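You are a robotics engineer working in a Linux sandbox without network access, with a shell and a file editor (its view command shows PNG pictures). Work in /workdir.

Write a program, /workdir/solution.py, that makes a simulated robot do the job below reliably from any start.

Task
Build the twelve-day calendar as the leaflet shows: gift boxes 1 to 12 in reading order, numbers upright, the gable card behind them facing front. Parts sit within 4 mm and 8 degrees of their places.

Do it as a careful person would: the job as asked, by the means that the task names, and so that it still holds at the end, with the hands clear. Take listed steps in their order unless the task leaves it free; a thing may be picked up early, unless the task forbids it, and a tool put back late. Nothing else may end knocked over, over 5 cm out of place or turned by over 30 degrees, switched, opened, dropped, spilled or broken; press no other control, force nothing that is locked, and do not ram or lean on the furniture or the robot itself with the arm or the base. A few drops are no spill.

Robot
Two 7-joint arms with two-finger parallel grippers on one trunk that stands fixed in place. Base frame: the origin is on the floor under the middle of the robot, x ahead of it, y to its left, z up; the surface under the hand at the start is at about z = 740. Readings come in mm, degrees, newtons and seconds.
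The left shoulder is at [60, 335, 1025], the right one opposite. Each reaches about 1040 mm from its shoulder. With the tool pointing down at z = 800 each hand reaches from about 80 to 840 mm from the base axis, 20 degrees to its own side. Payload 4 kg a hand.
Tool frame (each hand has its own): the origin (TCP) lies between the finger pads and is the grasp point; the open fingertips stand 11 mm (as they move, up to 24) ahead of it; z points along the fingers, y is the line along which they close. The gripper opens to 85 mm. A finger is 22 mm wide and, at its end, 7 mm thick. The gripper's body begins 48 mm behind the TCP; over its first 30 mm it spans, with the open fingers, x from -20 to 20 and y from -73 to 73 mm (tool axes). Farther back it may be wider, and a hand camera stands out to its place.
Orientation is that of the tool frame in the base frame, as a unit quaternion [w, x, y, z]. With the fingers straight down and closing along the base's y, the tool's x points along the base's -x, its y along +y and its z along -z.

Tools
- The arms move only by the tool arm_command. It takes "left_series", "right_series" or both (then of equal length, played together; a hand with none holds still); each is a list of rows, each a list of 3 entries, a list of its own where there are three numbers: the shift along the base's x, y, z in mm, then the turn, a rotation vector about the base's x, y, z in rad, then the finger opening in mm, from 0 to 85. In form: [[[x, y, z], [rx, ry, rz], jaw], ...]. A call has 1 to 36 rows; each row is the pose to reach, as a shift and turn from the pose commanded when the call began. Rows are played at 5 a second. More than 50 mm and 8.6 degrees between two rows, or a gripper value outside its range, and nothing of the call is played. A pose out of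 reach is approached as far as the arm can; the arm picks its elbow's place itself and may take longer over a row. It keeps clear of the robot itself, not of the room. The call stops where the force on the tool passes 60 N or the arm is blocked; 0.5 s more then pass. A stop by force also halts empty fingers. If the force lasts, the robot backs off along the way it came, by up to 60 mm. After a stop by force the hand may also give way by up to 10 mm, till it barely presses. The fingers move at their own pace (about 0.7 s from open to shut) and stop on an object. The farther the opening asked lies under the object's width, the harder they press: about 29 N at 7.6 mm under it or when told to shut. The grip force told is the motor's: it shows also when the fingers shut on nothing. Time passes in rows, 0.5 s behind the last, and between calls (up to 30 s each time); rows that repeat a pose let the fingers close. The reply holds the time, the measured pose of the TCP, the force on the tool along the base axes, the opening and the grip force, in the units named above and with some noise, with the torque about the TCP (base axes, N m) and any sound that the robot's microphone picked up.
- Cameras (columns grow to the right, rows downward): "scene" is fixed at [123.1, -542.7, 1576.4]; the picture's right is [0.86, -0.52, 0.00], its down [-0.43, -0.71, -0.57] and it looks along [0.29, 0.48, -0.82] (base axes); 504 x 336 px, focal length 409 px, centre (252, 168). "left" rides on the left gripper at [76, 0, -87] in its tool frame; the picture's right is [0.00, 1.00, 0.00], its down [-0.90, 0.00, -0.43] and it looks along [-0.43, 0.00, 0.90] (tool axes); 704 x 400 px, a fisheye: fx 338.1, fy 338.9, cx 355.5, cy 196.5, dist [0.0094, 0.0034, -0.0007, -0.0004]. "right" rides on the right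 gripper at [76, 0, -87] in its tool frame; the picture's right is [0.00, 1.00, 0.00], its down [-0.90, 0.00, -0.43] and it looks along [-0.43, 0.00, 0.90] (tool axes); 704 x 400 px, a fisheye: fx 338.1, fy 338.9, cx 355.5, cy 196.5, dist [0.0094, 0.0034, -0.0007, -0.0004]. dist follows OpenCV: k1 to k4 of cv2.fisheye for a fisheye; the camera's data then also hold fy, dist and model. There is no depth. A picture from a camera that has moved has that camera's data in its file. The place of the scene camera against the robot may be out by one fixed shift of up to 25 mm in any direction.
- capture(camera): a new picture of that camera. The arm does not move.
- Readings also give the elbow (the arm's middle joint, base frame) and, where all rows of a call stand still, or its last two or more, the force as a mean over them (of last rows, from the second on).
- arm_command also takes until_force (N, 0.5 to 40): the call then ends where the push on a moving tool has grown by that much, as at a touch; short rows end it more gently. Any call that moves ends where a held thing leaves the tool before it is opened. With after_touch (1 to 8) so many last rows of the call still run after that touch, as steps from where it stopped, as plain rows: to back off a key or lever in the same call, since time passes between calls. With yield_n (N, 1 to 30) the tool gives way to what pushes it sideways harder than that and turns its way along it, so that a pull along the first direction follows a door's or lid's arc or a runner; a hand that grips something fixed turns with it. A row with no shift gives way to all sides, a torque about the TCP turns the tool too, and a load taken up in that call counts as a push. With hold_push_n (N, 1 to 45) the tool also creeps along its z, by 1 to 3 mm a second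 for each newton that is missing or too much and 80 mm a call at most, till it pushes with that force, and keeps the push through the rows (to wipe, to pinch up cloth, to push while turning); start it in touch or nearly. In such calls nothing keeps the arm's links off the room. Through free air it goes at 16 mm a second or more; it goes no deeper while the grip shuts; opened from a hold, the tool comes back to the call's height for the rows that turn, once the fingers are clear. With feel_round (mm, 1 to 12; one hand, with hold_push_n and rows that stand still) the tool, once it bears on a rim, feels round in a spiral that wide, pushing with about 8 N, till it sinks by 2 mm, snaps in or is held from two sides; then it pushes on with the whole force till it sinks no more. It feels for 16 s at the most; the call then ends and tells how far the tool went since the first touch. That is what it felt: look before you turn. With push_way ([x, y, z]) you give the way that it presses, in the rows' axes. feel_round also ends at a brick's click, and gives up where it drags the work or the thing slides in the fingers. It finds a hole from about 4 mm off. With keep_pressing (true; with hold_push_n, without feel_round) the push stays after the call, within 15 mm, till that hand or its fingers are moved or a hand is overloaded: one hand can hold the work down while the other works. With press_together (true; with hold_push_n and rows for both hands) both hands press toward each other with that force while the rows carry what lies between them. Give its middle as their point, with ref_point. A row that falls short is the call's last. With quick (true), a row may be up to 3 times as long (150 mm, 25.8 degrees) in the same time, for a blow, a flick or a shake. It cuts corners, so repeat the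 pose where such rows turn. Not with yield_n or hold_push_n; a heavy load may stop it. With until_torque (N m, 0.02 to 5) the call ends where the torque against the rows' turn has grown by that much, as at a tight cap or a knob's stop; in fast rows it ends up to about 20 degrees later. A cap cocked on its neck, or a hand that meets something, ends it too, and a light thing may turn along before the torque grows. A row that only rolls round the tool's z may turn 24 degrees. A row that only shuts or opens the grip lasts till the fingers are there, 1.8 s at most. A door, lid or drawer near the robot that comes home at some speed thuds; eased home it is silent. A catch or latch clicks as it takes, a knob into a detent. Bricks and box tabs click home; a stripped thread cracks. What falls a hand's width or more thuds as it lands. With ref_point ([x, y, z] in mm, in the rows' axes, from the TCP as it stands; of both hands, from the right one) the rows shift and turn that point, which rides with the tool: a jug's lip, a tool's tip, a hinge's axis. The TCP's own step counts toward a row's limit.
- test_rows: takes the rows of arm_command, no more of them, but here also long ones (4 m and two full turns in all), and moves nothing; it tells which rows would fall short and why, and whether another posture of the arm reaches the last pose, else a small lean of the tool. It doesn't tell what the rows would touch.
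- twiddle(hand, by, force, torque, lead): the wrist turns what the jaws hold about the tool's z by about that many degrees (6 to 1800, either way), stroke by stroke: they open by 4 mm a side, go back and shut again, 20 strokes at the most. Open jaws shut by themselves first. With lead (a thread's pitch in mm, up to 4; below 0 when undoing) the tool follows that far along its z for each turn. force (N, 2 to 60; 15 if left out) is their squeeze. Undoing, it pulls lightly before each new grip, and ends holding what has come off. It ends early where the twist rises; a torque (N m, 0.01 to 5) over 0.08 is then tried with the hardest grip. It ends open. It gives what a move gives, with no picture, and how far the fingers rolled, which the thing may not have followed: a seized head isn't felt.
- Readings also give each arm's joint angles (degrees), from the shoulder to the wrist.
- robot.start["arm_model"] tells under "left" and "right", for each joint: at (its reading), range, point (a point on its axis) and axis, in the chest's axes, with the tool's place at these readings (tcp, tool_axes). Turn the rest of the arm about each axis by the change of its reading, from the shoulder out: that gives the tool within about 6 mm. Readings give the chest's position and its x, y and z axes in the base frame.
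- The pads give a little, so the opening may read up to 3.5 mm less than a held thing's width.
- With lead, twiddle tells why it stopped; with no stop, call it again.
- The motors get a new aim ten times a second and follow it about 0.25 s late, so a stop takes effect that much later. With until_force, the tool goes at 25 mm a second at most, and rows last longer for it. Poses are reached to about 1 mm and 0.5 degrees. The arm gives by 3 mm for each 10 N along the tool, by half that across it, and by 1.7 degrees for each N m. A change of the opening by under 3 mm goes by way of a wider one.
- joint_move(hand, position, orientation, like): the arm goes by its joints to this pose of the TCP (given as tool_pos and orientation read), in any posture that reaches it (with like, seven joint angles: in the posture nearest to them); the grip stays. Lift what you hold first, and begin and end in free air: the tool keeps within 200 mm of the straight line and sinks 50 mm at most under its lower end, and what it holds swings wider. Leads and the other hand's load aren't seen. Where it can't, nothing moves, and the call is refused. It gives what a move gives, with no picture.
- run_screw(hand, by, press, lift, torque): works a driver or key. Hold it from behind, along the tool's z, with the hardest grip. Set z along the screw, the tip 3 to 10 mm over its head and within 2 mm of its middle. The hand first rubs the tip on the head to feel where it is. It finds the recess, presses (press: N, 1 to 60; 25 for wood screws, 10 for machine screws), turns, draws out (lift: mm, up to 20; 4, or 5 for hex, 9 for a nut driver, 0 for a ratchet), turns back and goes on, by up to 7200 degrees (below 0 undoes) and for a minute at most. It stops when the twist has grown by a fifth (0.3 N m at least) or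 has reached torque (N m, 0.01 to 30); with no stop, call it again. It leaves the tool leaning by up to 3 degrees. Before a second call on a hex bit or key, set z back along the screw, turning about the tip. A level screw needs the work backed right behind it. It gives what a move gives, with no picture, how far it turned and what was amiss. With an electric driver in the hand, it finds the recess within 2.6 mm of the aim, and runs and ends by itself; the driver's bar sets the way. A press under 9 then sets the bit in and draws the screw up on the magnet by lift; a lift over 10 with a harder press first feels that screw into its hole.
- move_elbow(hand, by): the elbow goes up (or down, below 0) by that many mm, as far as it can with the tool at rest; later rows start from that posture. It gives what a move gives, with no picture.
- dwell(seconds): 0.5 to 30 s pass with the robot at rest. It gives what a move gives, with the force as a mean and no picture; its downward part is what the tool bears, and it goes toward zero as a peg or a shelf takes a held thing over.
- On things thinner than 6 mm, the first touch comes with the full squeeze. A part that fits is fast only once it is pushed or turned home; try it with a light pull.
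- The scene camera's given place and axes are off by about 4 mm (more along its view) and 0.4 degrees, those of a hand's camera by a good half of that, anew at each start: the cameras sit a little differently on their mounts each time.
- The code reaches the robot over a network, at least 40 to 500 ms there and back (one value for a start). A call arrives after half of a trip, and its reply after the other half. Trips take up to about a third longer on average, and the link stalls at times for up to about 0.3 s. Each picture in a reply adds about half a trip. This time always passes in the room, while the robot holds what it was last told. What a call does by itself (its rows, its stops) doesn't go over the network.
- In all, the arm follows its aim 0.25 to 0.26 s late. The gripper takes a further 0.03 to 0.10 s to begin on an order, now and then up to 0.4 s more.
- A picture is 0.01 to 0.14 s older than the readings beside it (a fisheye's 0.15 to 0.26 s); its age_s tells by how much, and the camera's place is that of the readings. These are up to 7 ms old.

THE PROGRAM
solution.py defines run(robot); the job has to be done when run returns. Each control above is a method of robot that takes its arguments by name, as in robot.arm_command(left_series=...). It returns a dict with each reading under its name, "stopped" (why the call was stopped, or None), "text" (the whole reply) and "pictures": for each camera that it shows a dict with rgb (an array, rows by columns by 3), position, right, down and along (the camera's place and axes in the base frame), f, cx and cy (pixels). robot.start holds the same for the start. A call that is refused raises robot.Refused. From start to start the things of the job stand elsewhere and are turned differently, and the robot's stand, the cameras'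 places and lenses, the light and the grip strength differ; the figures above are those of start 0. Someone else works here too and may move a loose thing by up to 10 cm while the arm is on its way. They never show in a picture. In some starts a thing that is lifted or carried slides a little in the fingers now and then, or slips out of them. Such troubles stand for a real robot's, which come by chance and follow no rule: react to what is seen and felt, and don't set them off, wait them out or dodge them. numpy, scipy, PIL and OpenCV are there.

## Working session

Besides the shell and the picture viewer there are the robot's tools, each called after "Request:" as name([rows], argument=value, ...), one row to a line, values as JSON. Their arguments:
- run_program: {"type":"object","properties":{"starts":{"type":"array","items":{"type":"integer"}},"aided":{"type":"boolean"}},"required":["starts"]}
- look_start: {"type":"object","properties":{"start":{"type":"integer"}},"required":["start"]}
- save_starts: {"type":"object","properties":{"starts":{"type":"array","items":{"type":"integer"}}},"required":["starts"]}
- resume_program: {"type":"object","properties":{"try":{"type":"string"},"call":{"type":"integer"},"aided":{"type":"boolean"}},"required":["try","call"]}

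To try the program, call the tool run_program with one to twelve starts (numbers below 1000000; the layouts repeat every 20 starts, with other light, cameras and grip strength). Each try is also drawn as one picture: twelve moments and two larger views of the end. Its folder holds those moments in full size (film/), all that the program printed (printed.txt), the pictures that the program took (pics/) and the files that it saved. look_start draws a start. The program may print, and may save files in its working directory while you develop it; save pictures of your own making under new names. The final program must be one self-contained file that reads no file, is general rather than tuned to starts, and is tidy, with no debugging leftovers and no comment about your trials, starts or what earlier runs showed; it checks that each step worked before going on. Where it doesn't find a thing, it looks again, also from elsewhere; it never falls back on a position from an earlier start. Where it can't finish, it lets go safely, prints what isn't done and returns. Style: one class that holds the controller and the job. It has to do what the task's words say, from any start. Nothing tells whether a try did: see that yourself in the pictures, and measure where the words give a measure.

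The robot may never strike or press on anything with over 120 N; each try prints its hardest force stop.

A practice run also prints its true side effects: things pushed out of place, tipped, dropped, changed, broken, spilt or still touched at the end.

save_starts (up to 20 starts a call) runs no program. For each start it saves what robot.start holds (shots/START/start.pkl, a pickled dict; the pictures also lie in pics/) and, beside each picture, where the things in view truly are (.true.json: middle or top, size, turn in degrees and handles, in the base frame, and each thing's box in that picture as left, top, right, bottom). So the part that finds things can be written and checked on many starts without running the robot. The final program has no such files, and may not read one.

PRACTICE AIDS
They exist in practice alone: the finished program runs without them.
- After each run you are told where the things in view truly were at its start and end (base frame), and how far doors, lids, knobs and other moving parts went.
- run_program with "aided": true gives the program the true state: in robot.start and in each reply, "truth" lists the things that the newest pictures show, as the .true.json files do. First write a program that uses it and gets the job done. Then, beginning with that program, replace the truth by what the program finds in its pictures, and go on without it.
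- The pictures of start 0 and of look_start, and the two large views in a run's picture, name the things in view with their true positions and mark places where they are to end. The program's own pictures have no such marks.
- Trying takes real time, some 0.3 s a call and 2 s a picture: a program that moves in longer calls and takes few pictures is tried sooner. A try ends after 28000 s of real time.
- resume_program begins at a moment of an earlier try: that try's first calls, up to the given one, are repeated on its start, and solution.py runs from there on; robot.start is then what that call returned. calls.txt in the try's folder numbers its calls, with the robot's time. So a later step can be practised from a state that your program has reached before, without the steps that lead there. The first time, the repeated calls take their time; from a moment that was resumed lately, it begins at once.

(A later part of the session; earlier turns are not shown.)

```bash
cd /workdir; cat src/d_job.py
```

```text
    # ------------------------------------------------------------------ survey

    def find_frame(self, views):
        """Finds the frame anew by its rim or the boxes in it; False if the views hide it."""
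        guesses = [self.spot_frame(views)]
        for box in self.spot_boxes(views[0], MAT_Z + FLOOR + BOX_HEIGHT) if self.seated else ():
            number = max(box.scores, key=box.scores.get)
            if number in self.seated:
                guesses.append(box.where @ np.linalg.inv(self.cell(number)))
        frame, share = max((self.fit_outline(views, guess, [FRAME], ON_TABLE, (16, 8, 5))
                            for guess in guesses if guess is not None),
                           key=lambda fit: fit[1], default=(None, 0))
        if share < .25:
            return False
        if self.frame is not None and abs(offset(self.frame, frame)[3]) > 90:
            frame = frame @ pose(yaw=180)
        self.shift_frame(frame)
        return True

    def shift_frame(self, frame):
        for number in self.seated:
            self.boxes[number] = frame @ np.linalg.inv(self.frame) @ self.boxes[number]
        self.frame = frame

    def search_frame(self):
        near = np.array([550, 0, MAT_Z]) if self.frame is None else self.frame[:3, 3]
        if not any(self.find_frame([view]) for view in self.sweep(near)):
            raise RuntimeError('the frame is not to be found')

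    def frame_edges(self, view, axis):
        """The top edges of the frame and its dividers that lie across one of its axes."""
        counts, middle = (4, 3), np.array([0, GRID_Y, RIM])
        across, along = np.eye(3)[axis], np.eye(3)[1 - axis]
        inner, outer = [], []
        for side in (-1, 1):
            run = np.outer((-1, 1), np.cross((0, 0, 1), side * across))
            for k, j in product(range(counts[axis]), range(counts[1 - axis])):
                if (axis, k + (side > 0)) in self.walls:
                    cell = ((k - (counts[axis] - 1) / 2) * across
                            + (j - (counts[1 - axis] - 1) / 2) * along)
                    inner.append(middle + PITCH * cell + side * across * CELL / 2 + run * 20)
            half = np.array([FRAME_X, FRAME_Y, 0])
            if side * offset(self.frame, view.eye)[axis] < half[axis]:
                outer.append((0, 0, RIM) + half * (side * across - run))
        return [SimpleNamespace(edges=np.array(edges), material=material)
                for edges, material in ((inner, 'pale'), (outer, 'blue'))]

    def track_labels(self, view):
        """Follows small shifts of the frame by the boxes in it; False if too few are seen."""
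        to_frame = np.linalg.inv(self.frame)
        labels = [SimpleNamespace(edges=placed(to_frame @ self.boxes[n], LABEL[n].edges),
                                  material=LABEL[n].material) for n in self.seated]
        if len(labels) < 3:
            return False
        frame, share = self.fit_outline([view], self.frame, labels, NEARLY_STILL, (9, 5, 3))
        seen = share > .4 and self.support([view], frame, labels)[0] > 60
        if seen:
            self.shift_frame(frame)
        return seen

    def track_frame(self, view):
        """Follows small shifts of the frame in a close picture; False if it is not seen there."""
        by_labels = self.track_labels(view)
        for number in self.seated:
            self.hide(view, placed(self.boxes[number], BOX_ABOVE_RIM), 1)
        edges = [self.frame_edges(view, axis) for axis in (0, 1)]
        frame, _ = self.fit_outline([view], self.frame, sum(edges, []), NEARLY_STILL,
                                    (4, 2) if by_labels else (9, 5, 2))
        shift = offset(self.frame, frame)
        agree, seen = np.array([self.support([view], frame, shapes) for shapes in edges]).T
        if agree.sum() < 40 or ((seen > 30) & (agree < .4 * seen)).any():
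            return by_labels
        shift[:2] *= agree > 12
        self.shift_frame(self.frame @ pose(*(shift / 3 if by_labels else shift)))
        return True

    def overlook_frame(self, hand):
        """Finds the frame anew from higher up, with whatever is in the hand."""
        for dx, dy in ((0, 0), (0, 120), (0, -120), (-120, 0)):
            view = self.look(hand, self.frame[:3, 3] + [dx, dy, 0], 340, jaw=None)
            if self.load:
                self.hide(view, placed(view.tool @ self.load.held, self.load.corners))
            if self.find_frame([view]):
                self.track_frame(view)
                return
        raise RuntimeError('the frame is not to be found')

    def frame_in_place(self, hand, view):
        """Updates the frame from a close picture; False if the hand has to follow it."""
        before = self.frame
        if self.track_frame(view):
            return apart(before, self.frame) < 8
        self.overlook_frame(hand)
        return False

    def calibrate(self, hand):
        """Looks at the frame from three sides, to learn the camera's seat and the frame's pose."""
        for _ in range(3):
            middle = placed(self.frame, (0, 0, RIM))
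            bearing = self.bearing(hand, middle)
            views = [self.look(hand, middle, distance, bearing + turn, pitch, 12 - pitch)
                     for turn, distance, pitch in ((-95, 200, -5), (0, 215, 10), (95, 200, -5))]
            self.frame, _ = self.fit_outline(views, self.frame, [FRAME], ON_TABLE, (24, 12))
            if self.fit_mounts(views, hand):
                self.frame = self.face_front(views, self.frame)
                return views
            if not self.find_frame(views[-1:]):
                self.search_frame()
        raise RuntimeError('the frame could not be measured')

    def find_boxes(self, views):
        """Finds the boxes in some views, and looks round about them for those that are missing."""
        self.update_boxes(views)
        middle = np.mean([where[:3, 3] for where in (self.frame, *self.boxes.values())], 0)
        for point in middle + [(120, -20, 0), (-90, 100, 0), (130, -140, 0), (-90, -60, 0)]:
            if len(self.boxes) < len(BOX_COLOUR):
                self.update_boxes([self.look(nearer_hand(point), point, 280)])

    def survey(self):
        """Finds the frame, the rack and the boxes."""
        for hand in HANDS:
            self.take_posture(hand)
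        views = []
        for hand, y in (('left', 220), ('right', -200)):
            self.move(hand, pose(600, y, 1130, 180, 5) @ pose(*-CAMERA))
            views.append(self.shoot(hand))
        self.active = 'left'
        if not self.find_frame(views):
            self.search_frame()
        views += self.calibrate('right')
        views.append(self.look('right', placed(self.frame, (0, 0, 0)) + [-110, -150, 0], 320))
        views += self.calibrate('left')
        for view in views:
            view.eye = view.given @ pose(*self.mount[view.hand])
        self.find_boxes(views[:2] + views[5:6])
        if not self.find_rack(views[:2]):
            self.search_rack()
        corners = [placed(self.frame, FRAME.corners), placed(self.rack, block(RACK_X, 130, 0)),
                   *(placed(where, BOX_CORNERS) for where in self.boxes.values())]
        self.work_area = cv2.convexHull(np.vstack(corners)[:, :2].astype(np.float32))

    # ------------------------------------------------------------------ dividers and card

    @staticmethod
    def rack_place(slot):
        return pose(0, (slot - 2.5) * RACK_PITCH)

    def find_rack(self, views):
        """Finds the rack in some views and makes sure of it by a look at the card's red face."""
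        rack = self.spot_rack(views, self.racked)
        if rack is None:
            return False
        yaw = min(coords(rack)[3] + np.array([0, 180]), key=lambda yaw: abs(wrap(yaw - 200)))
        view = self.look('left', rack[:3, 3], 290, yaw, 15, 0)
        closer = self.spot_rack([view], self.racked)
        cards = [(rack if closer is None else closer) @ pose(yaw=yaw) @ self.rack_place(slot)
                 for yaw in (0, 180) for slot in (CARD - 1, CARD, CARD + 1)]
        card, share = max((self.fit_outline([view], card, [CARD_FACE], ON_TABLE, (14, 8, 4))
                           for card in cards), key=lambda fit: fit[1])
        if share > .35:
            self.rack = card @ np.linalg.inv(self.rack_place(CARD))
        return share > .35

    def search_rack(self):
        near = (self.frame if self.rack is None else self.rack)[:3, 3]
        if not any(self.find_rack([view]) for view in self.sweep(near)):
            raise RuntimeError('the rack is not to be found')

    def measure_racked(self, slot):
        """The pose of a part in the rack from a close look; None if it is not there."""
        kind = RACK_ORDER[slot]
        expected = self.rack @ self.rack_place(slot)
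        yaw = coords(self.rack)[3] - 90
        if kind == 'card':
            view = self.look('left', placed(expected, (0, -75, 0)), 270, yaw, 15, 0)
            where, share = self.fit_outline([view], expected, [CARD_FACE], ON_TABLE)
        else:
            view = self.look('left', placed(expected, (0, 0, 15)), 235, yaw, 0, 17)
            where, share = self.fit_outline([view], expected, [PLATE[kind]], ON_TABLE)
        if share < .35:
            return None
        if slot in self.racked:
            self.rack = where @ np.linalg.inv(self.rack_place(slot))
        return where

    def meets_card(self, where):
        """Whether the gripper or its camera at this pose would meet the card in the rack."""
        x, y, z = placed(np.linalg.inv(where) @ self.rack @ self.rack_place(CARD), CARD_TOP).T
        knuckles = (np.abs(x) < 26) & (np.abs(y) < 76) & (z > 25)
        camera = (np.abs(x + 30) < 78) & (np.abs(y) < 48) & (z > 60)
        return CARD in self.racked and (knuckles | camera).any()

    def plate_options(self, hand, slot, source, place, alongs, depth):
        """Ways to pinch a part and set it in as (cost, grip, place as turned), best first."""
        kind = RACK_ORDER[slot]
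        top = PLATE_OUTLINE[kind][-1][1]
        flips = (0,) if kind == 'card' else (0, 180)
        options = []
        for along, side, flip, lean in product(alongs, (0, 180), flips, (0, 10, -10, 20, -20)):
            grip = pose(yaw=side) @ pose(-along, 0, top - depth, 0, lean) @ pose(z=self.tip(0))
            goal = self.frame @ place @ pose(yaw=flip)
            ends = (source @ pose(z=25) @ grip, goal @ pose(z=RIM + 10) @ grip)
            cost = abs(lean) + sum(3 * max(self.stretch(hand, p) - ARM_REACH + 12, 0)
                                   + max(abs(self.twist(hand, p)) - 110, 0) ** 2 / 50 for p in ends)
            cost += abs(self.twist(hand, ends[0]) - self.twist(hand, ends[1])) / 60 + abs(along) / 5
            cost += 40 * (slot != CARD and self.meets_card(goal @ grip))
            options.append((cost, grip, place @ pose(yaw=flip)))
        return sorted(options, key=lambda option: option[0])

    def pick_plate(self, slot, place):
        """Takes a part from the rack or from where it fell; gives its place as turned, or None."""
        kind = RACK_ORDER[slot]
        along, depth = (68, 12) if slot == CARD - 1 else (PINCH_ALONG[kind][0], PINCH_DEPTH[kind])
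        for _ in range(3 if slot in self.racked else 1):
            source = self.measure_racked(slot)
            if source is not None:
                _, grip, turned = self.plate_options('left', slot, source, place, [along], depth)[0]
                if self.take('left', source, grip, 3, 20, PLATE[kind].corners):
                    self.racked.discard(slot)
                    return turned
            elif slot in self.racked:
                self.search_rack()
        if slot in self.racked:
            self.racked.discard(slot)
            self.last_held = (self.rack @ self.rack_place(slot))[:3, 3]
        return self.recover_plate(slot, place)

    def aim_plate(self, hand, kind, held, place):
        """Brings a held part over its slot; gives its pose in the hand as seen there."""
        hover = pose(z=DEPTH + (30 if kind == 'card' else 20))
        lowest = placed(held, PLATE[kind].corners)[:, 2].min()
        height = MAT_Z + (70 if kind == 'card' else 130) - lowest
        for _ in range(5):
            target = self.frame @ place @ hover @ np.linalg.inv(held)
            near = apart(target, self.aim[hand]) < 15
            arrived = self.load and self.travel(hand, target, 0 if near else height)
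            if not self.load:
                return None
            if not arrived:
                continue
            view = self.shoot(hand)
            where, share = self.fit_outline([view], view.tool @ held, [PLATE[kind]],
                                            (3, 1, FIXED, .3, FIXED, FIXED), (10, 5, 3))
            if share > .5:
                held = np.linalg.inv(view.tool) @ where
            self.hide(view, placed(where, PLATE[kind].corners))
            if self.frame_in_place(hand, view):
                return held
        raise RuntimeError(f'the {NAMES[kind]} could not be brought over its slot')

    def level_plate(self, hand, kind, held, place):
        """Rests a held part on level tops near its slot and eases the grip, which rights it."""
        bed = pose(y=FRONT_WALL_Y - place[1, 3]) @ place if kind == 'long' else place @ pose(y=-22)
        self.move(hand, pose(z=25) @ self.aim[hand], step=10, rest=0)
        seen = self.aim_plate(hand, kind, held, bed)
        if seen is None:
            return held
        rest = self.frame @ bed @ pose(z=BOX_HEIGHT if kind == 'card' else DEPTH)
        height = self.lower(hand, rest, seen, -12, 6)
        if self.state['stopped'] and height < 9:
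            self.set_jaw(hand, 6.5)
            self.set_jaw(hand, 0)
            seen = seen @ pose(z=-height)
        self.move(hand, pose(z=20) @ self.aim[hand], step=10, rest=0)
        return seen

    def put_plate(self, hand, kind, held, place):
        """Lowers a held part into its slot and lets go; False if it left the fingers on the way."""
        for radius in (2, 2.5, 3, 2.5, 3):
            held = self.aim_plate(hand, kind, held, place)
            if held is None:
                return False
            goal = self.frame @ place
            height = self.spiral(hand, goal, held, DEPTH + 6, DEPTH - 8, radius)
            hangs = abs(np.dot(self.state[hand + '_torque'], goal[:3, 1])) > .16
            if not self.load:
                break
            if height < DEPTH - 5.5 and not hangs:
                height = self.lower(hand, goal, held, -5, 10)
                if height > 6:
                    self.spiral(hand, goal, held, height, -3, 1, touch=14)
                break
            held = self.level_plate(hand, kind, held, place)
        else:
            raise RuntimeError(f'the {NAMES[kind]} does not go into its slot')
        self.release(hand, 16, 45)
        return True

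    def seat_plate(self, hand, kind, place):
        """Presses a part home; True if its top is then felt at the right height."""
        half, shoulder = PLATE_OUTLINE[kind][2]
        top = pose(z=PLATE_OUTLINE[kind][-1][1])
        lowest = -4.5 if kind == 'card' else -2.5  # The fingertips may rest beside the card's peak.
        for force in (9, 14, 20):
            height = self.press(hand, self.frame @ place @ top, force)
            if lowest < height < 2.5:
                return True
            self.overlook_frame(hand)
            for side in (-1, 1) if height > 0 and kind != 'card' else ():
                self.press(hand, self.frame @ place @ pose(side * (half - 14), 0, shoulder), force)
        return False

    def set_plate(self, slot, place):
        kind = RACK_ORDER[slot]
        for _ in range(6):
            turned = self.pick_plate(slot, place)
            if (self.load and self.put_plate(self.active, kind, self.load.held, turned)
                    and self.seat_plate(self.active, kind, place)):
                return
        raise RuntimeError(f'the {NAMES[kind]} could not be set in')

    @staticmethod
    def divider_place(axis, line):
        """A line of the grid; the lines are counted along one of the frame's axes."""
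        if axis == 0:
            return pose((line - 2) * PITCH, GRID_Y, FLOOR, 90)
        return pose(0, GRID_Y + (line - 1.5) * PITCH, FLOOR)

    def set_divider(self, slot, axis, line):
        self.set_plate(slot, self.divider_place(axis, line))
        self.walls.add((axis, line))

    # ------------------------------------------------------------------ boxes

    @staticmethod
    def cell(number):
        """Where a box's lid belongs in the frame."""
        row, column = divmod(number - 1, 4)
        return pose((column - 1.5) * PITCH, GRID_Y + (1 - row) * PITCH, FLOOR + BOX_HEIGHT)

    def update_boxes(self, views):
        """Takes over the loose boxes that some views show; gives their numbers."""
        found = self.name_boxes(views)
        self.boxes = {n: where for n, where in self.boxes.items()
                      if n in self.seated or all(apart(where, new) > 35 for new in found.values())}
        self.boxes.update(found)
        return set(found)

    def search_box(self, number):
        """Finds a box again; it counts as fallen unless two views show it standing on the mat."""
        near = self.boxes.pop(number, self.frame)[:3, 3]
        if any(number in self.update_boxes([view]) for view in self.sweep(near)):
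            first = self.boxes.pop(number)
            near = first[:3, 3]
            if not self.over(self.frame, near, FRAME_X + 15, FRAME_Y + 15):
                found = self.update_boxes([self.look(nearer_hand(near), near, 200, 180, -6, 30)])
                if number in found and apart(first, self.boxes[number]) < 4:
                    return
        self.boxes.pop(number, None)
        self.recover_box(number, near)

    def see_box_at(self, view, number, goal):
        """The pose of a box if a picture shows it at its goal, within the allowance; else None."""
        where, share = self.fit_outline([view], goal, [LABEL[number]], ON_TABLE, (8, 4, 2))
        match, shades = self.read_lid(view, where, number)
        error = offset(goal, where)
        if (share > .6 and match > .5 and self.colour_match(shades, number) > .3
                and np.abs(error[:2]).max() < 3.5 and abs(error[3]) < 6):
            return where
        return None

    def count_seated(self, view, number):
        """Counts a box as seated if a picture shows it in its cell; tells whether it does."""
        where = self.see_box_at(view, number, self.frame @ self.cell(number))
        if where is not None:
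            self.boxes[number] = where
            self.seated.add(number)
        return where is not None

    def obstacles(self, number):
        """Points on the level outlines of the things that fingers round a box could meet."""
        def ring(half_x, half_y):
            return np.vstack([grid(np.linspace(-half_x, half_x, int(half_x)), (-half_y, half_y)),
                              grid((-half_x, half_x), np.linspace(-half_y, half_y, int(half_y)))])

        points = [placed(where, ring(BOX / 2, BOX / 2))
                  for n, where in self.boxes.items() if n != number and n not in self.seated]
        return np.vstack([*points, placed(self.frame, ring(FRAME_X, FRAME_Y)),
                          placed(self.rack, ring(RACK_X + 2, RACK_Y)),
                          placed(self.rack @ self.rack_place(CARD), ring(80, 3))])

    def finger_room(self, number, where):
        """The free gaps beside a box on the two sides where a hand at this pose has its fingers."""
        points = placed(np.linalg.inv(where), self.obstacles(number))
        ys = points[np.abs(points[:, 0]) < 14, 1]
        return np.array([np.min(y[y > 0], initial=99.) for y in (ys, -ys)]) - BOX / 2

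    def has_neighbour(self, number, grip):
        """Whether a seated box stands under a finger when this one is set in with that grip."""
        beside = [self.cell(number) @ pose(*(side * PITCH * grip[:3, 1])) for side in (-1, 1)]
        return any(apart(self.cell(n), where) < 20 for n in self.seated for where in beside)

    def box_options(self, number, source, goal, final):
        """Ways to take a box from one pose to another as (cost, hand, grip), best first."""
        options = []
        for hand, turn, lean in product(HANDS, (0, 90, 180, 270), (0, 14, -14)):
            grip = pose(0, 0, -BOX_GRIP, turn, lean) @ pose(z=self.tip(BOX))
            a, b = source @ grip, goal @ grip
            cost = self.strain(hand, a, BOX_HOVER) + self.strain(hand, b, BOX_HOVER) + 2 * abs(lean)
            if cost == np.inf or self.meets_card(a) or self.meets_card(b):
                continue
            room = self.finger_room(number, source @ pose(yaw=turn)).min()
            if room > 9.5:
                cost += abs(self.twist(hand, a) - self.twist(hand, b)) / 30 + 3 * max(20 - room, 0)
                cost += 15 * (hand != self.active)
                cost += 8 * (final and self.has_neighbour(number, grip))
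                options.append((cost, hand, grip))
        return sorted(options, key=lambda option: option[0])

    @staticmethod
    def over(base, point, half_x, half_y):
        return (np.abs(placed(np.linalg.inv(base), point)[:2]) < (half_x, half_y)).all()

    def free_spots(self, number):
        """Poses on the mat where a box would stand with room for the fingers."""
        obstacles = self.obstacles(number)
        for point in grid(range(250, 800, 20), range(-450, 450, 20), (MAT_Z + BOX_HEIGHT,)):
            if (cv2.pointPolygonTest(self.work_area, tuple(point[:2]), True) >= 20
                    and np.linalg.norm(obstacles[:, :2] - point[:2], axis=1).min() >= 42
                    and not self.over(self.frame, point, FRAME_X, FRAME_Y)
                    and not self.over(self.rack, point, 80, RACK_Y)):
                yield from (pose(*point, coords(self.frame)[3] + yaw) for yaw in range(0, 360, 90))

    def stopover(self, number):
        """A free spot where a box can be put down and taken on to its cell, or None."""
        source, goal = self.boxes[number], self.frame @ self.cell(number)
        best = (np.inf, None)
        for spot in self.free_spots(number):
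            there = self.box_options(number, source, spot, False)
            onward = there and self.box_options(number, spot, goal, True)
            if onward:
                cost = there[0][0] + onward[0][0] + apart(spot, source) / 50
                best = min(best, (cost, spot), key=lambda option: option[0])
        return best[1]

    def pick_box(self, number, hand, grip):
        """Grips a box; gives its pose in the hand, or None if it has to be planned for anew."""
        self.use(hand)
        expected = self.boxes[number]
        if not self.travel(hand, expected @ pose(z=BOX_HOVER) @ grip, jaw=62):
            self.park(hand)
            return None
        views = self.glances(hand, expected[:3, 3])
        if not any(number in self.update_boxes([view]) for view in views):
            self.search_box(number)
            return None
        source = self.boxes[number]
        room = self.finger_room(number, source @ pose(yaw=coords(grip)[3]))
        if apart(expected, source) > 15 or abs(offset(expected, source)[3]) > 15 or room.min() < 9:
            return None
        play = np.clip((room - 7.5) / 2, 1, 7)
        at = source @ grip @ pose(y=(play[0] - play[1]) / 2)
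        if (self.travel(hand, pose(z=19) @ at, self.aim[hand][2, 3], jaw=BOX + play.sum())
                and self.move(hand, at, step=5, touch=4)
                and self.grasp(hand, source, grip, BOX, BOX_CORNERS)):
            return self.load.held
        self.release(hand, BOX + play.sum(), BOX_HOVER)
        return None

    def see_held_box(self, view, number, held):
        """A held box's pose in the hand, from its squeezed label and its near lower edge."""
        turn = pose(yaw=90 * round(coords(np.linalg.inv(held))[3] / 90))
        squeeze = [1, np.clip(self.state[view.hand + '_grip_width'] / BOX, .96, 1), 1]
        lid = SimpleNamespace(edges=placed(turn.T, LABEL[number].edges) * squeeze,
                              material=LABEL[number].material)
        for slide in (0, -6, -12):
            where, _ = self.fit_outline([view], view.tool @ pose(z=slide) @ held @ turn, [lid],
                                        (3, 1, 4, .4, FIXED, FIXED), (10, 5, 3))
            where, share = self.fit_outline([view], where, [lid, BOX_FOOT],
                                            (2, 1, 2, .4, .3, FIXED), (4, 2))
            if share > .7:
                return np.linalg.inv(view.tool) @ where @ turn.T
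        return held

    def carry_height(self, hand, target, held):
        """The height of the hand at which a held box passes over everything on its way."""
        card = placed(self.rack @ self.rack_place(CARD), CARD_TOP)
        way = np.linspace(self.aim[hand][:2, 3], target[:2, 3], 30)
        past_card = np.linalg.norm(way[:, None] - card[:, :2], axis=2).min() < 60
        top = card[:, 2].max() if past_card else MAT_Z + FLOOR + BOX_HEIGHT
        return top + BOX_HOVER - held[2, 3]

    def aim_box(self, number, hand, held, spot):
        """Brings a held box over its cell or a spot; gives its pose in the hand as seen there."""
        for _ in range(5):
            goal = self.frame @ self.cell(number) if spot is None else spot
            target = goal @ pose(z=BOX_HOVER) @ np.linalg.inv(held)
            arrived = self.load and self.travel(hand, target, self.carry_height(hand, target, held))
            if not self.load:
                return None
            if not arrived:
                continue
            view = self.shoot(hand)
            held = self.see_held_box(view, number, held)
            self.hide(view, placed(view.tool @ held, BOX_CORNERS))
            if spot is not None or self.frame_in_place(hand, view):
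                return held
        raise RuntimeError(f'box {number} could not be brought over its place')

    def enter_cell(self, number, hand, held, radius):
        """Lowers a held box as deep into its cell as the fingers may go; False if it catches."""
        goal, grip = self.frame @ self.cell(number), np.linalg.inv(held)
        self.move(hand, goal @ pose(z=BOX_HEIGHT + 4) @ grip, rest=0)
        if self.spiral(hand, goal, held, DEPTH + 3, DEPTH - 6, radius, touch=7) > DEPTH - 3.5:
            return False
        bottom = -2.
        if self.has_neighbour(number, grip):
            bottom = 2.5 - placed(grip, grid((-11, 11), (0,), (-self.tip(BOX),)))[:, 2].min()
        return self.lower(hand, goal, held, bottom, 4) < max(bottom + 3, 18)

    def put_box(self, number, hand, held, spot):
        """Sets a held box into its cell, or onto a spot; False if it has to be picked anew."""
        for radius in (1.2, 2.2, 3):
            held = self.aim_box(number, hand, held, spot)
            if held is None:
                return False
            if spot is None:
                placed_well = self.enter_cell(number, hand, held, radius)
            else:
                placed_well = self.lower(hand, spot, held, -2, 4) < 5
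            if placed_well or not self.load:
                self.release(hand, 52, 20)
                return True
            self.move(hand, pose(z=30) @ self.aim[hand], step=10)
        self.put_down()
        return False

    def confirm_box(self, number, hand, grip):
        """Looks whether a box that was let go sits in its cell."""
        goal = self.frame @ self.cell(number)
        self.move(hand, goal @ pose(z=BOX_HOVER) @ grip, jaw=62)
        for view in self.glances(hand, goal[:3, 3]):
            bare = copy.deepcopy(view)
            self.hide(bare, placed(goal, BOX_ABOVE_RIM), 3)
            self.track_frame(bare)
            if self.count_seated(view, number):
                return True
        return False

    def set_box(self, number):
        """Brings a box into its cell, by way of a free spot where no single grip reaches."""
        for _ in range(10):
            if number not in self.boxes:
                self.search_box(number)
            if number in self.seated:
                return
            source, goal, spot = self.boxes[number], self.frame @ self.cell(number), None
            options = self.box_options(number, source, goal, True)
            if not options:
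                spot = self.stopover(number)
                if spot is None:
                    break
                options = self.box_options(number, source, spot, False)
            _, hand, grip = options[0]
            held = self.pick_box(number, hand, grip)
            if held is None:
                continue
            if not self.put_box(number, hand, held, spot):
                self.boxes[number] = self.hand_pose(hand)
            elif spot is not None:
                self.boxes[number] = spot
                continue
            elif self.confirm_box(number, hand, grip):
                return
            self.search_box(number)
        raise RuntimeError(f'box {number} could not be set in')
```

```bash
cd /workdir; cat src/e_hunt.py src/f_rescue.py src/g_main.py
```

```text
    # ------------------------------------------------------------------ finding fallen parts

    def woodwork(self):
        """The corners of the rack and of the parts known to stand in it or in the frame."""
        bodies = [placed(self.rack, block(RACK_X, RACK_Y, 0, -RACK_BOARD))]
        for slot, kind in enumerate(RACK_ORDER):
            where = self.rack @ self.rack_place(slot)
            bodies.append(placed(where, block(15, 8, 14)))
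            steps = CARD_TOP[:8, ::2] + (0, 6) if kind == 'card' else PLATE_OUTLINE[kind][2:]
            bodies += [placed(where, block(x, 2, z)) for x, z in steps if slot in self.racked]
        return bodies + [placed(self.frame @ self.divider_place(axis, line),
                                block(PLATE_OUTLINE[('short', 'long')[axis]][1][0], 2, DEPTH))
                         for axis, line in self.walls if 0 < line < 4 - axis]

    def relief(self):
        """A map of the heights of all known things, and of the leaflet that leans behind them."""
        mat = np.insert(self.work_area[:, 0].astype(float), 2, MAT_Z, axis=1)
        hollow = block(2 * PITCH - 1.5, 1.5 * PITCH - 1.5, FLOOR) + (0, GRID_Y, 0)
        bodies = [mat, placed(self.frame, FRAME.corners), placed(self.frame, hollow),
                  *self.woodwork(), *(placed(where, BOX_CORNERS) for where in self.boxes.values())]
        behind = MAP_CORNER[0] + MAP_STEP * np.arange(MAP_SIZE[1]) - mat[:, 0].max() - 70
        heights = np.tile(np.float32(TABLE_Z + np.clip(2 * behind, 0, 300)), (MAP_SIZE[0], 1))
        for corners in bodies:
            cells = ((corners[:, :2] - MAP_CORNER) / MAP_STEP * 16).round().astype(np.int32)
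            cv2.fillPoly(heights, [cv2.convexHull(cells)], corners[:, 2].max(), shift=4)
        return heights

    @staticmethod
    def clearance(heights, points):
        cells = ((points[..., :2] - MAP_CORNER) / MAP_STEP).round().astype(int)
        cells = cells.clip(0, np.array(MAP_SIZE[::-1]) - 1)
        return points[..., 2] - heights[cells[..., 1], cells[..., 0]]

    def paint(self, view, colour):
        """Layers of a view: log colours, likeness to a colour, novelty, and the free pixels."""
        logs = np.log(cv2.GaussianBlur(view.rgb, (0, 0), .8) + 4.)
        red, green, blue = np.moveaxis(logs, -1, 0)
        a, b = 2 * red - green - blue, np.sqrt(3) * (green - blue)
        tint, hue = np.hypot(a, b), np.degrees(np.arctan2(b, a))
        if colour == 'white':
            level = np.median(green[tint < np.percentile(tint, 25)])
            like = np.clip(2 - tint / .15, 0, 1) * np.clip(.7 + 2 * (green - level), .2, 1)
        else:
            least = {'yellow': .7, 'wood': .4}.get(colour, .15)
            like = np.clip((tint - least) / .25, 0, 1)
            like *= np.exp(-(wrap(hue - HUE[colour]) / 25) ** 2)
        unknown = copy.deepcopy(view)
        for corners in self.woodwork() if colour == 'wood' else ():
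            self.hide(unknown, corners, 2)
        return np.dstack([logs, like, unknown.free, view.free]).astype(np.float32)

    def look_up(self, view, layers, points):
        spots = (self.project(view, points) + .5).astype(int)
        spots = spots.clip(0, np.array(layers.shape[1::-1]) - 1)
        return layers[spots[..., 1], spots[..., 0]]

    def rate(self, painted, tops, part, gap, turns, centres):
        """For many poses of a part, how well its colour ends at the edges that would be seen."""
        probes = np.vstack([part.points + shift * part.outward for shift in (-min(gap, 3), gap)])
        total = weight = 0
        for view, layers in painted:
            eye = np.einsum('nji,nj->ni', turns, view.eye[:3, 3] - centres)
            facing = np.maximum(np.abs(eye) - part.half, 0) / np.linalg.norm(eye, axis=1)[:, None]
            sides = np.where(np.isin(range(3), part.axes), np.sign(eye), 1)
            points = probes @ (turns * sides[:, None]).transpose(0, 2, 1) + centres[:, None]
            inner, outer = np.split(self.look_up(view, layers, points), 2, axis=1)
            like, novel, seen = np.moveaxis(inner[..., 3:], -1, 0)
            step = inner[..., :3] - outer[..., :3]
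            if part.colour == 'white':
                contrast = np.clip(step.max(-1) / .15, 0, 1)
            else:
                contrast = np.clip(np.abs(step).max(-1) / .3, 0, 1) * (1 - .5 * outer[..., 3])
            exposed = np.clip(1 + self.clearance(tops, points[:, :len(part.axes)]) / 15, .1, 1)
            counts = facing[:, part.axes] * seen * outer[..., 5] * exposed * (.2 + .8 * novel)
            total = total + (counts * like * contrast * (.5 + .5 * novel)).mean(1)
            weight = weight + counts.mean(1)
        return total / (weight + .12 * len(painted) ** .5)

    def hunt(self, views, heights, part, near, radius, count=30000):
        """The pose of the middle of a part, however it lies, and its score (at most 1).

        Poses are drawn where the views show its colour, and the best are bred in narrowing steps.
        """
        dice = self.dice
        painted = [(view, self.paint(view, part.colour)) for view in views]
        tops = cv2.dilate(heights, np.ones((9, 9), np.uint8))
        span = np.arange(-radius, radius + 1, 5.)
        cloud = grid(near[0] + span, near[1] + span, MAT_Z + np.arange(part.half.min() - 4, 85, 5.))
        cloud = cloud[self.clearance(heights, cloud) > -5]
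        odds = 0
        for view, layers in painted:
            blurred = cv2.GaussianBlur(layers[..., 3:], (0, 0), max(part.half.min() / 2, 2))
            like, novel, seen = self.look_up(view, blurred, cloud).T
            odds = odds + np.log(.03 + np.where(seen > .7, like * (.2 + .8 * novel), .25))
        off_mat = self.clearance(tops, cloud) > cloud[:, 2] - MAT_Z + 1
        odds = np.exp(2 * odds / len(views) ** .5) * np.where(off_mat, .1, 1)
        angles = dice.uniform(-180, 180, (count, 3))
        thin = part.half.min() < 5
        if thin:
            angles[:, 1] = dice.normal(0, 10, count)
            angles[::2, 2] = 0
        else:
            angles[::2, 1:] = 0
        turns = Rotation.from_euler('ZYX', angles, degrees=True).as_matrix()
        within = thin * part.half * dice.uniform(-.8, .8, (count, 3))
        centres = dice.choice(cloud, count, p=odds / odds.sum())
        centres -= np.einsum('nij,nj->ni', turns, within)
        levers = 1.4 * np.maximum(np.roll(part.half, 1), np.roll(part.half, 2))
        brood = 1
        for keep, spread in zip((300, 150, 80, 40, 20, 8, 4, 1), (7, 5, 4, 3, 2, 1.5, 1, 0)):
            scores = self.rate(painted, tops, part, 2.5 + spread / 2, turns, centres)
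            sunk = part.half.min() - self.clearance(heights, centres)
            scores *= np.clip(1 + (8 - sunk) / 10, 0, 1)
            best = scores.reshape(-1, brood).argmax(1) + np.arange(0, len(scores), brood)
            best = best[np.argsort(-scores[best])[:keep]]
            brood = min(9000 // keep, 300)
            size = spread * dice.uniform(.3, 1, (keep * brood, 1))
            size[::brood] = 0
            centres = np.repeat(centres[best], brood, 0) + size * dice.normal(size=(len(size), 3))
            wobble = Rotation.from_rotvec(size / levers * dice.normal(size=centres.shape))
            turns = np.repeat(turns[best], brood, 0) @ wobble.as_matrix()
        where = pose(*centres[0])
        where[:3, :3] = turns[0]
        return where, scores[best[0]]

    def locate(self, figures, heights, near, name):
        """Looks for a fallen part near a point, then all over; gives its middle and close views."""
        def best(views, point, radius):
            return max((self.hunt(views, heights, part, point, radius) for part in figures),
                       key=lambda find: find[1])

        views = self.circle(near, 300, heights)
        for attempt, radius in enumerate((200, 450, 200, 450, 300)):
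            where, _ = best(views, near, radius)
            close = self.circle(where[:3, 3], 215, heights)
            where, score = best(close, where[:3, 3], 45)
            if score > .45:
                return where, close
            views += close + (list(self.sweep(near)) if attempt == 0 else [])
        raise RuntimeError(f'{name} is not to be found')

    def settled(self, middle, heights):
        """A thin part's middle, made quite level if it lies about flat on what is under it."""
        x, y, z, yaw, _, roll = coords(middle)
        rest = max(z - self.clearance(heights, middle[:3, 3]), MAT_Z) + 1.5
        if abs(z - rest) < 2.5 and abs(abs(roll) - 90) < 12:
            return pose(x, y, rest, yaw, 0, 90 * np.sign(roll))
        return middle

    def locate_plate(self, kind, heights):
        """The pose of a fallen part, with its notched edge or its red face told from the other."""
        def notched(where):
            xs, z = NOTCHES[kind]
            lines = placed(where, [grid(np.arange(x - 6, x + 6.1), (0,), (z,)) for x in xs])
            return sum((np.ptp(np.log(colours + 4).mean(2), axis=1) * seen.all(1)).sum()
                       for colours, seen in (self.colours(view, lines) for view in views))

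        def red_in_front(where):
            patch = placed(where, grid(range(-60, 61, 10), (0,), (-35, -20)))
            return sum((self.likeness(self.colours(view, patch)[0], 'red').mean() - .5)
                       * -np.sign(offset(where, view.eye)[1]) for view in views)

        name = 'the ' + NAMES[kind]
        middle, views = self.locate(PLATE_FIGURES[kind], heights, self.last_held, name)
        down = pose(z=-PLATE_OUTLINE[kind][-1][1] / 2)
        if kind == 'card':
            middle = max((middle, middle @ pose(yaw=180)), key=red_in_front)
        else:
            where, _ = self.fit_outline(views, middle @ down, [PLATE[kind]], FALLEN, (6, 3))
            middle = where @ np.linalg.inv(down)
            middle = max((middle, middle @ pose(roll=180)), key=notched)
        return self.settled(middle, heights) @ down

    def label_side(self, views, middle, number):
        """A fallen box's middle with z out of its label, which lies below if no view shows it."""
        best = (.4, min((middle @ turn for turn in CUBE_TURNS), key=lambda where: where[2, 2]))
        for view, turn in product(views, CUBE_TURNS):
            lid = middle @ turn @ pose(z=BOX_HEIGHT / 2)
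            toward = offset(lid, view.eye)[:3]
            if toward[2] > .3 * np.linalg.norm(toward):
                lid, _ = self.fit_outline([view], lid, [LABEL[number]],
                                          (2, 2, FIXED, 2, FIXED, FIXED), (5, 2))
                match, shades = self.read_lid(view, lid, number)
                if match > best[0] and self.colour_match(shades, number) > .3:
                    best = (match, middle @ turn)
        return best[1]

    # ------------------------------------------------------------------ recovering fallen parts

    def best_plan(self, plans, source, name):
        """The cheapest plan for a grip, with a dislike of places where the fingers have missed."""
        def cost(plan):
            at = (source @ plan.grip)[:3, 3]
            return plan.cost + 60 * sum(np.linalg.norm(at - miss) < 15 for miss in self.misses)

        best = min(plans, key=cost, default=None)
        if best is None:
            raise RuntimeError(f'{name} lies where the fingers cannot grip it')
        return best

    def upright_plans(self, hand, slot, source, place, heights):
        """Plans to pinch a part that has stayed on its lower edge."""
        kind = RACK_ORDER[slot]
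        pinches = self.plate_options(hand, slot, source, place, PINCH_ALONG[kind],
                                     PINCH_DEPTH[kind])
        for (cost, grip, turned), opening in product(pinches, (20, 12)):
            at = source @ grip
            if (tilt(source) < 55 and abs(self.twist(hand, at)) < WRIST_TURN
                    and self.hand_room(heights, at, opening) > 0):
                yield SimpleNamespace(cost=cost + tilt(at) / 2 - opening, hand=hand, grip=grip,
                                      width=3, opening=opening, turned=turned, meeting=None)

    def crosswise_grips(self, hand, kind, source, face, skew, heights):
        """Grips across a lying part, skewed against its face, as (cost, grip, width, opening)."""
        outline = np.transpose([(0, PLATE_OUTLINE[kind][-1][1]), PLATE_OUTLINE[kind][2]])
        for share, lean, play in product(np.linspace(-1, 1, 11), (0, 15, -15), (14, 9)):
            x = share * (outline[0, 1] - 10)
            span = np.interp(abs(x) - 11, *outline)
            width, drop = span * np.cos(np.radians(skew)), span * abs(np.sin(np.radians(skew))) / 2
            grip = (pose(x, 0, span / 2) @ face @ pose(pitch=lean, roll=skew)
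                    @ pose(z=self.tip(width) - 5.5 - drop))
            at = source @ grip
            cost = self.strain(hand, at, 30) + tilt(at) / 2 + abs(lean) + 2 * abs(skew) - play
            if cost < np.inf and tilt(at) < 50 and width + play <= 85:
                shortfall = max(2 - self.hand_room(heights, at, width + play), 0)
                if shortfall < 13:
                    yield cost + 8 * shortfall, grip, width, width + play

    def flat_plans(self, hand, slot, source, place, heights):
        """Plans to grip a lying part across its width and pass it on, which stands it up."""
        kind, taker = RACK_ORDER[slot], OTHER[hand]
        face = min((pose(yaw=yaw, roll=90 * SIDE[hand]) for yaw in (0, 180)),
                   key=lambda face: tilt(source @ face))
        middle = pose(z=PLATE_OUTLINE[kind][2][1] / 2)
        fingers = grid((0,), (0,), (-20, 70))
        for skew in (0, 12, -12, 26, -26):
            meeting = MEETING[hand] @ np.linalg.inv(middle @ face @ pose(roll=skew / 2))
            pinches = [option for option in self.plate_options(taker, slot, meeting, place,
                                                               PINCH_ALONG[kind], PINCH_DEPTH[kind])
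                       if abs(self.twist(taker, meeting @ option[1])) < 90]
            for cost, grip, width, opening in self.crosswise_grips(hand, kind, source, face, skew,
                                                                   heights):
                for more, pinch, turned in pinches:
                    gaps = (placed(pinch, fingers) - placed(grip, fingers))[:, 0]
                    if gaps.min() > 50 or gaps.max() < -50:
                        yield SimpleNamespace(cost=cost + more + 30, hand=hand, grip=grip,
                                              width=width, opening=opening, turned=turned,
                                              meeting=meeting, pinch=pinch)
                        break

    def recover_plate(self, slot, place):
        """Finds a fallen part and gets it upright into a hand; gives its place as turned."""
        kind, heights = RACK_ORDER[slot], self.relief()
        source = self.locate_plate(kind, heights)
        self.last_held = source[:3, 3]
        plans = [plan for hand, planner in product(HANDS, (self.upright_plans, self.flat_plans))
                 for plan in planner(hand, slot, source, place, heights)]
        plan = self.best_plan(plans, source, 'the ' + NAMES[kind])
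        self.take(plan.hand, source, plan.grip, plan.width, plan.opening, PLATE[kind].corners)
        if self.load and plan.meeting is not None and self.hand_over(plan.meeting, plan.pinch, 3):
            self.load.home = self.rack @ self.rack_place(slot) @ plan.pinch
        return plan.turned

    def cube_grip(self, side, lean=0):
        """A grip on a box, in the axes of its middle, from the side that a turn points out of."""
        return side @ pose(0, 0, CUBE - BOX_GRIP, 0, lean) @ pose(z=self.tip(BOX))

    def fallen_box_plans(self, middle, heights):
        """Plans to lift a fallen box; with a roll, it is passed on to bring its label upward."""
        sides = [side for side in CUBE_TURNS if tilt(middle @ side) < 55]
        for hand, side, lean, opening in product(HANDS, sides, (0, 14, -14, 28, -28), (60, 53)):
            grip = self.cube_grip(side, lean)
            at = middle @ grip
            cost = self.strain(hand, at, 30) + tilt(at) / 2 + abs(lean) - 2 * opening
            if cost == np.inf or self.hand_room(heights, at, opening) < 0:
                continue
            facing = {roll: round(SIDE[hand] * (pose(yaw=roll) @ side.T)[1, 2])
                      for roll in (0, 90, -90)}
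            roll = max(facing, key=facing.get)
            if side[2, 2] > .5:
                roll = None
            elif lean == 0 and (facing[roll] > 0 or side[2, 2] < -.5):
                cost += 50 - 30 * facing[roll]
            else:
                cost, roll = cost + 90, None
            yield SimpleNamespace(cost=cost, hand=hand, grip=grip, side=side, opening=opening,
                                  roll=roll)

    def lift_box(self, number, middle, heights):
        """Takes a fallen box into a hand, if it can; gives the side from which it is then held."""
        plan = self.best_plan(self.fallen_box_plans(middle, heights), middle, f'box {number}')
        self.last_held = middle[:3, 3]
        self.take(plan.hand, middle, plan.grip, CUBE_WIDTH, plan.opening,
                  block(CUBE, CUBE, CUBE, -CUBE))
        if not self.load or plan.roll is None:
            return plan.side
        meeting = MEETING[plan.hand] @ pose(yaw=plan.roll) @ plan.side.T
        side = np.linalg.inv(meeting) @ MEETING[OTHER[plan.hand]] @ pose(yaw=0 if plan.roll else 90)
        self.hand_over(meeting, self.cube_grip(side), CUBE_WIDTH)
        return side

    def stand_box(self, number, side, heights):
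        """Puts a held box down on a free spot with one side up; gives the pose of its middle."""
        hand, grip = self.load.hand, np.linalg.inv(self.load.held)
        rests = [spot @ pose(z=-BOX_HEIGHT / 2) @ side.T for spot in self.free_spots(number)]
        goal, obstacles = self.frame @ self.cell(number), self.obstacles(number)

        def cost(rest):
            room = np.linalg.norm(obstacles[:, :2] - rest[:2, 3], axis=1).min()
            return (self.strain(hand, rest @ grip, BOX_HOVER) + apart(rest, goal) / 20
                    - min(room, 60) + max(-SIDE[hand] * rest[1, 3], 0) / 10)

        for rest in sorted(rests, key=cost):
            if cost(rest) < np.inf and self.hand_room(heights, rest @ grip, 60) > 0:
                self.load.home = rest @ grip
                self.put_down()
                return rest
        raise RuntimeError(f'there is no free spot for box {number}')

    def recover_box(self, number, near):
        """Finds a fallen box and stands it on the mat, label up, unless it fell into its place."""
        for _ in range(6):
            heights = self.relief()
            middle, views = self.locate([BOX_FIGURE[number]], heights, near, f'box {number}')
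            if any(self.count_seated(view, number) for view in views):
                return
            middle = self.label_side(views, middle, number)
            in_frame = self.over(self.frame, middle[:3, 3], FRAME_X, FRAME_Y)
            if in_frame or middle[2, 3] > MAT_Z + CUBE + 5 or tilt(middle) > 6:
                side = self.lift_box(number, middle, heights)
                if not self.load:
                    near = self.last_held
                    continue
                middle = self.stand_box(number, side, heights)
            near = middle[:3, 3]
            if tilt(middle) <= 6:
                self.boxes[number] = pose(*near[:2], MAT_Z + BOX_HEIGHT, coords(middle)[3])
                return
        raise RuntimeError(f'box {number} could not be stood up')

    # ------------------------------------------------------------------ the job

    def inspect(self):
        """Looks the finished calendar over from its front; gives what is not seen to be right."""
        unseen, card_seen = set(BOX_COLOUR), False
        hand = self.active
        for dx, dy, distance in ((0, -20, 250), (-110, -70, 220), (110, -70, 220), (0, -120, 190),
                                 (60, 50, 220)):
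            front, bearing = coords(self.frame)[3] + 90, self.bearing(hand, self.frame[:3, 3])
            yaw = min((front, front + 90, front - 90),
                      key=lambda yaw: max(abs(wrap(yaw - bearing)), 140))
            point = placed(self.frame, (dx, dy, FLOOR + BOX_HEIGHT))
            view = self.look(hand, point, distance, yaw, 10, 8)
            card = self.frame @ CARD_PLACE
            where, share = self.fit_outline([view], card, [CARD_GABLE], (3, 1, 3, 1, FIXED, FIXED),
                                            (6, 3))
            card_seen |= share > .5 and np.abs(offset(card, where)[:4]).max() < 4
            unseen = {n for n in unseen if not self.count_seated(view, n)}
            if card_seen and not unseen:
                break
            self.track_frame(view)
        return [f'box {n}' for n in sorted(unseen)] + [NAMES['card']] * (not card_seen)

    def work_through(self, stage):
        """Runs the steps of a stage and strikes them off; one that fails is tried again last."""
        for name in 2 * list(stage):
            try:
                if name in stage:
                    stage[name]()
                    del stage[name]
            except (RuntimeError, self.robot.Refused) as trouble:
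                print(f'Trouble: {trouble}.')
                self.put_down()
        return not stage

    def build(self):
        stages = [
            {'survey of the kit': self.survey},
            {'back long divider': partial(self.set_divider, 3, 1, 2),
             'front long divider': partial(self.set_divider, 4, 1, 1)},
            {f'short divider {n}': partial(self.set_divider, 3 - n, 0, n) for n in (1, 2, 3)},
            {f'box {n}': partial(self.set_box, n) for n in BOX_COLOUR},
            {NAMES['card']: partial(self.set_plate, CARD, CARD_PLACE)},
        ]
        if all(self.work_through(stage) for stage in stages):
            doubts = self.inspect()
            print('Not seen in place: ' + ', '.join(doubts) if doubts else 'The calendar is built.')
        else:
            print('Not done: ' + ', '.join(name for stage in stages for name in stage))
        self.use(None)


def run(robot):
    Calendar(robot).build()
```

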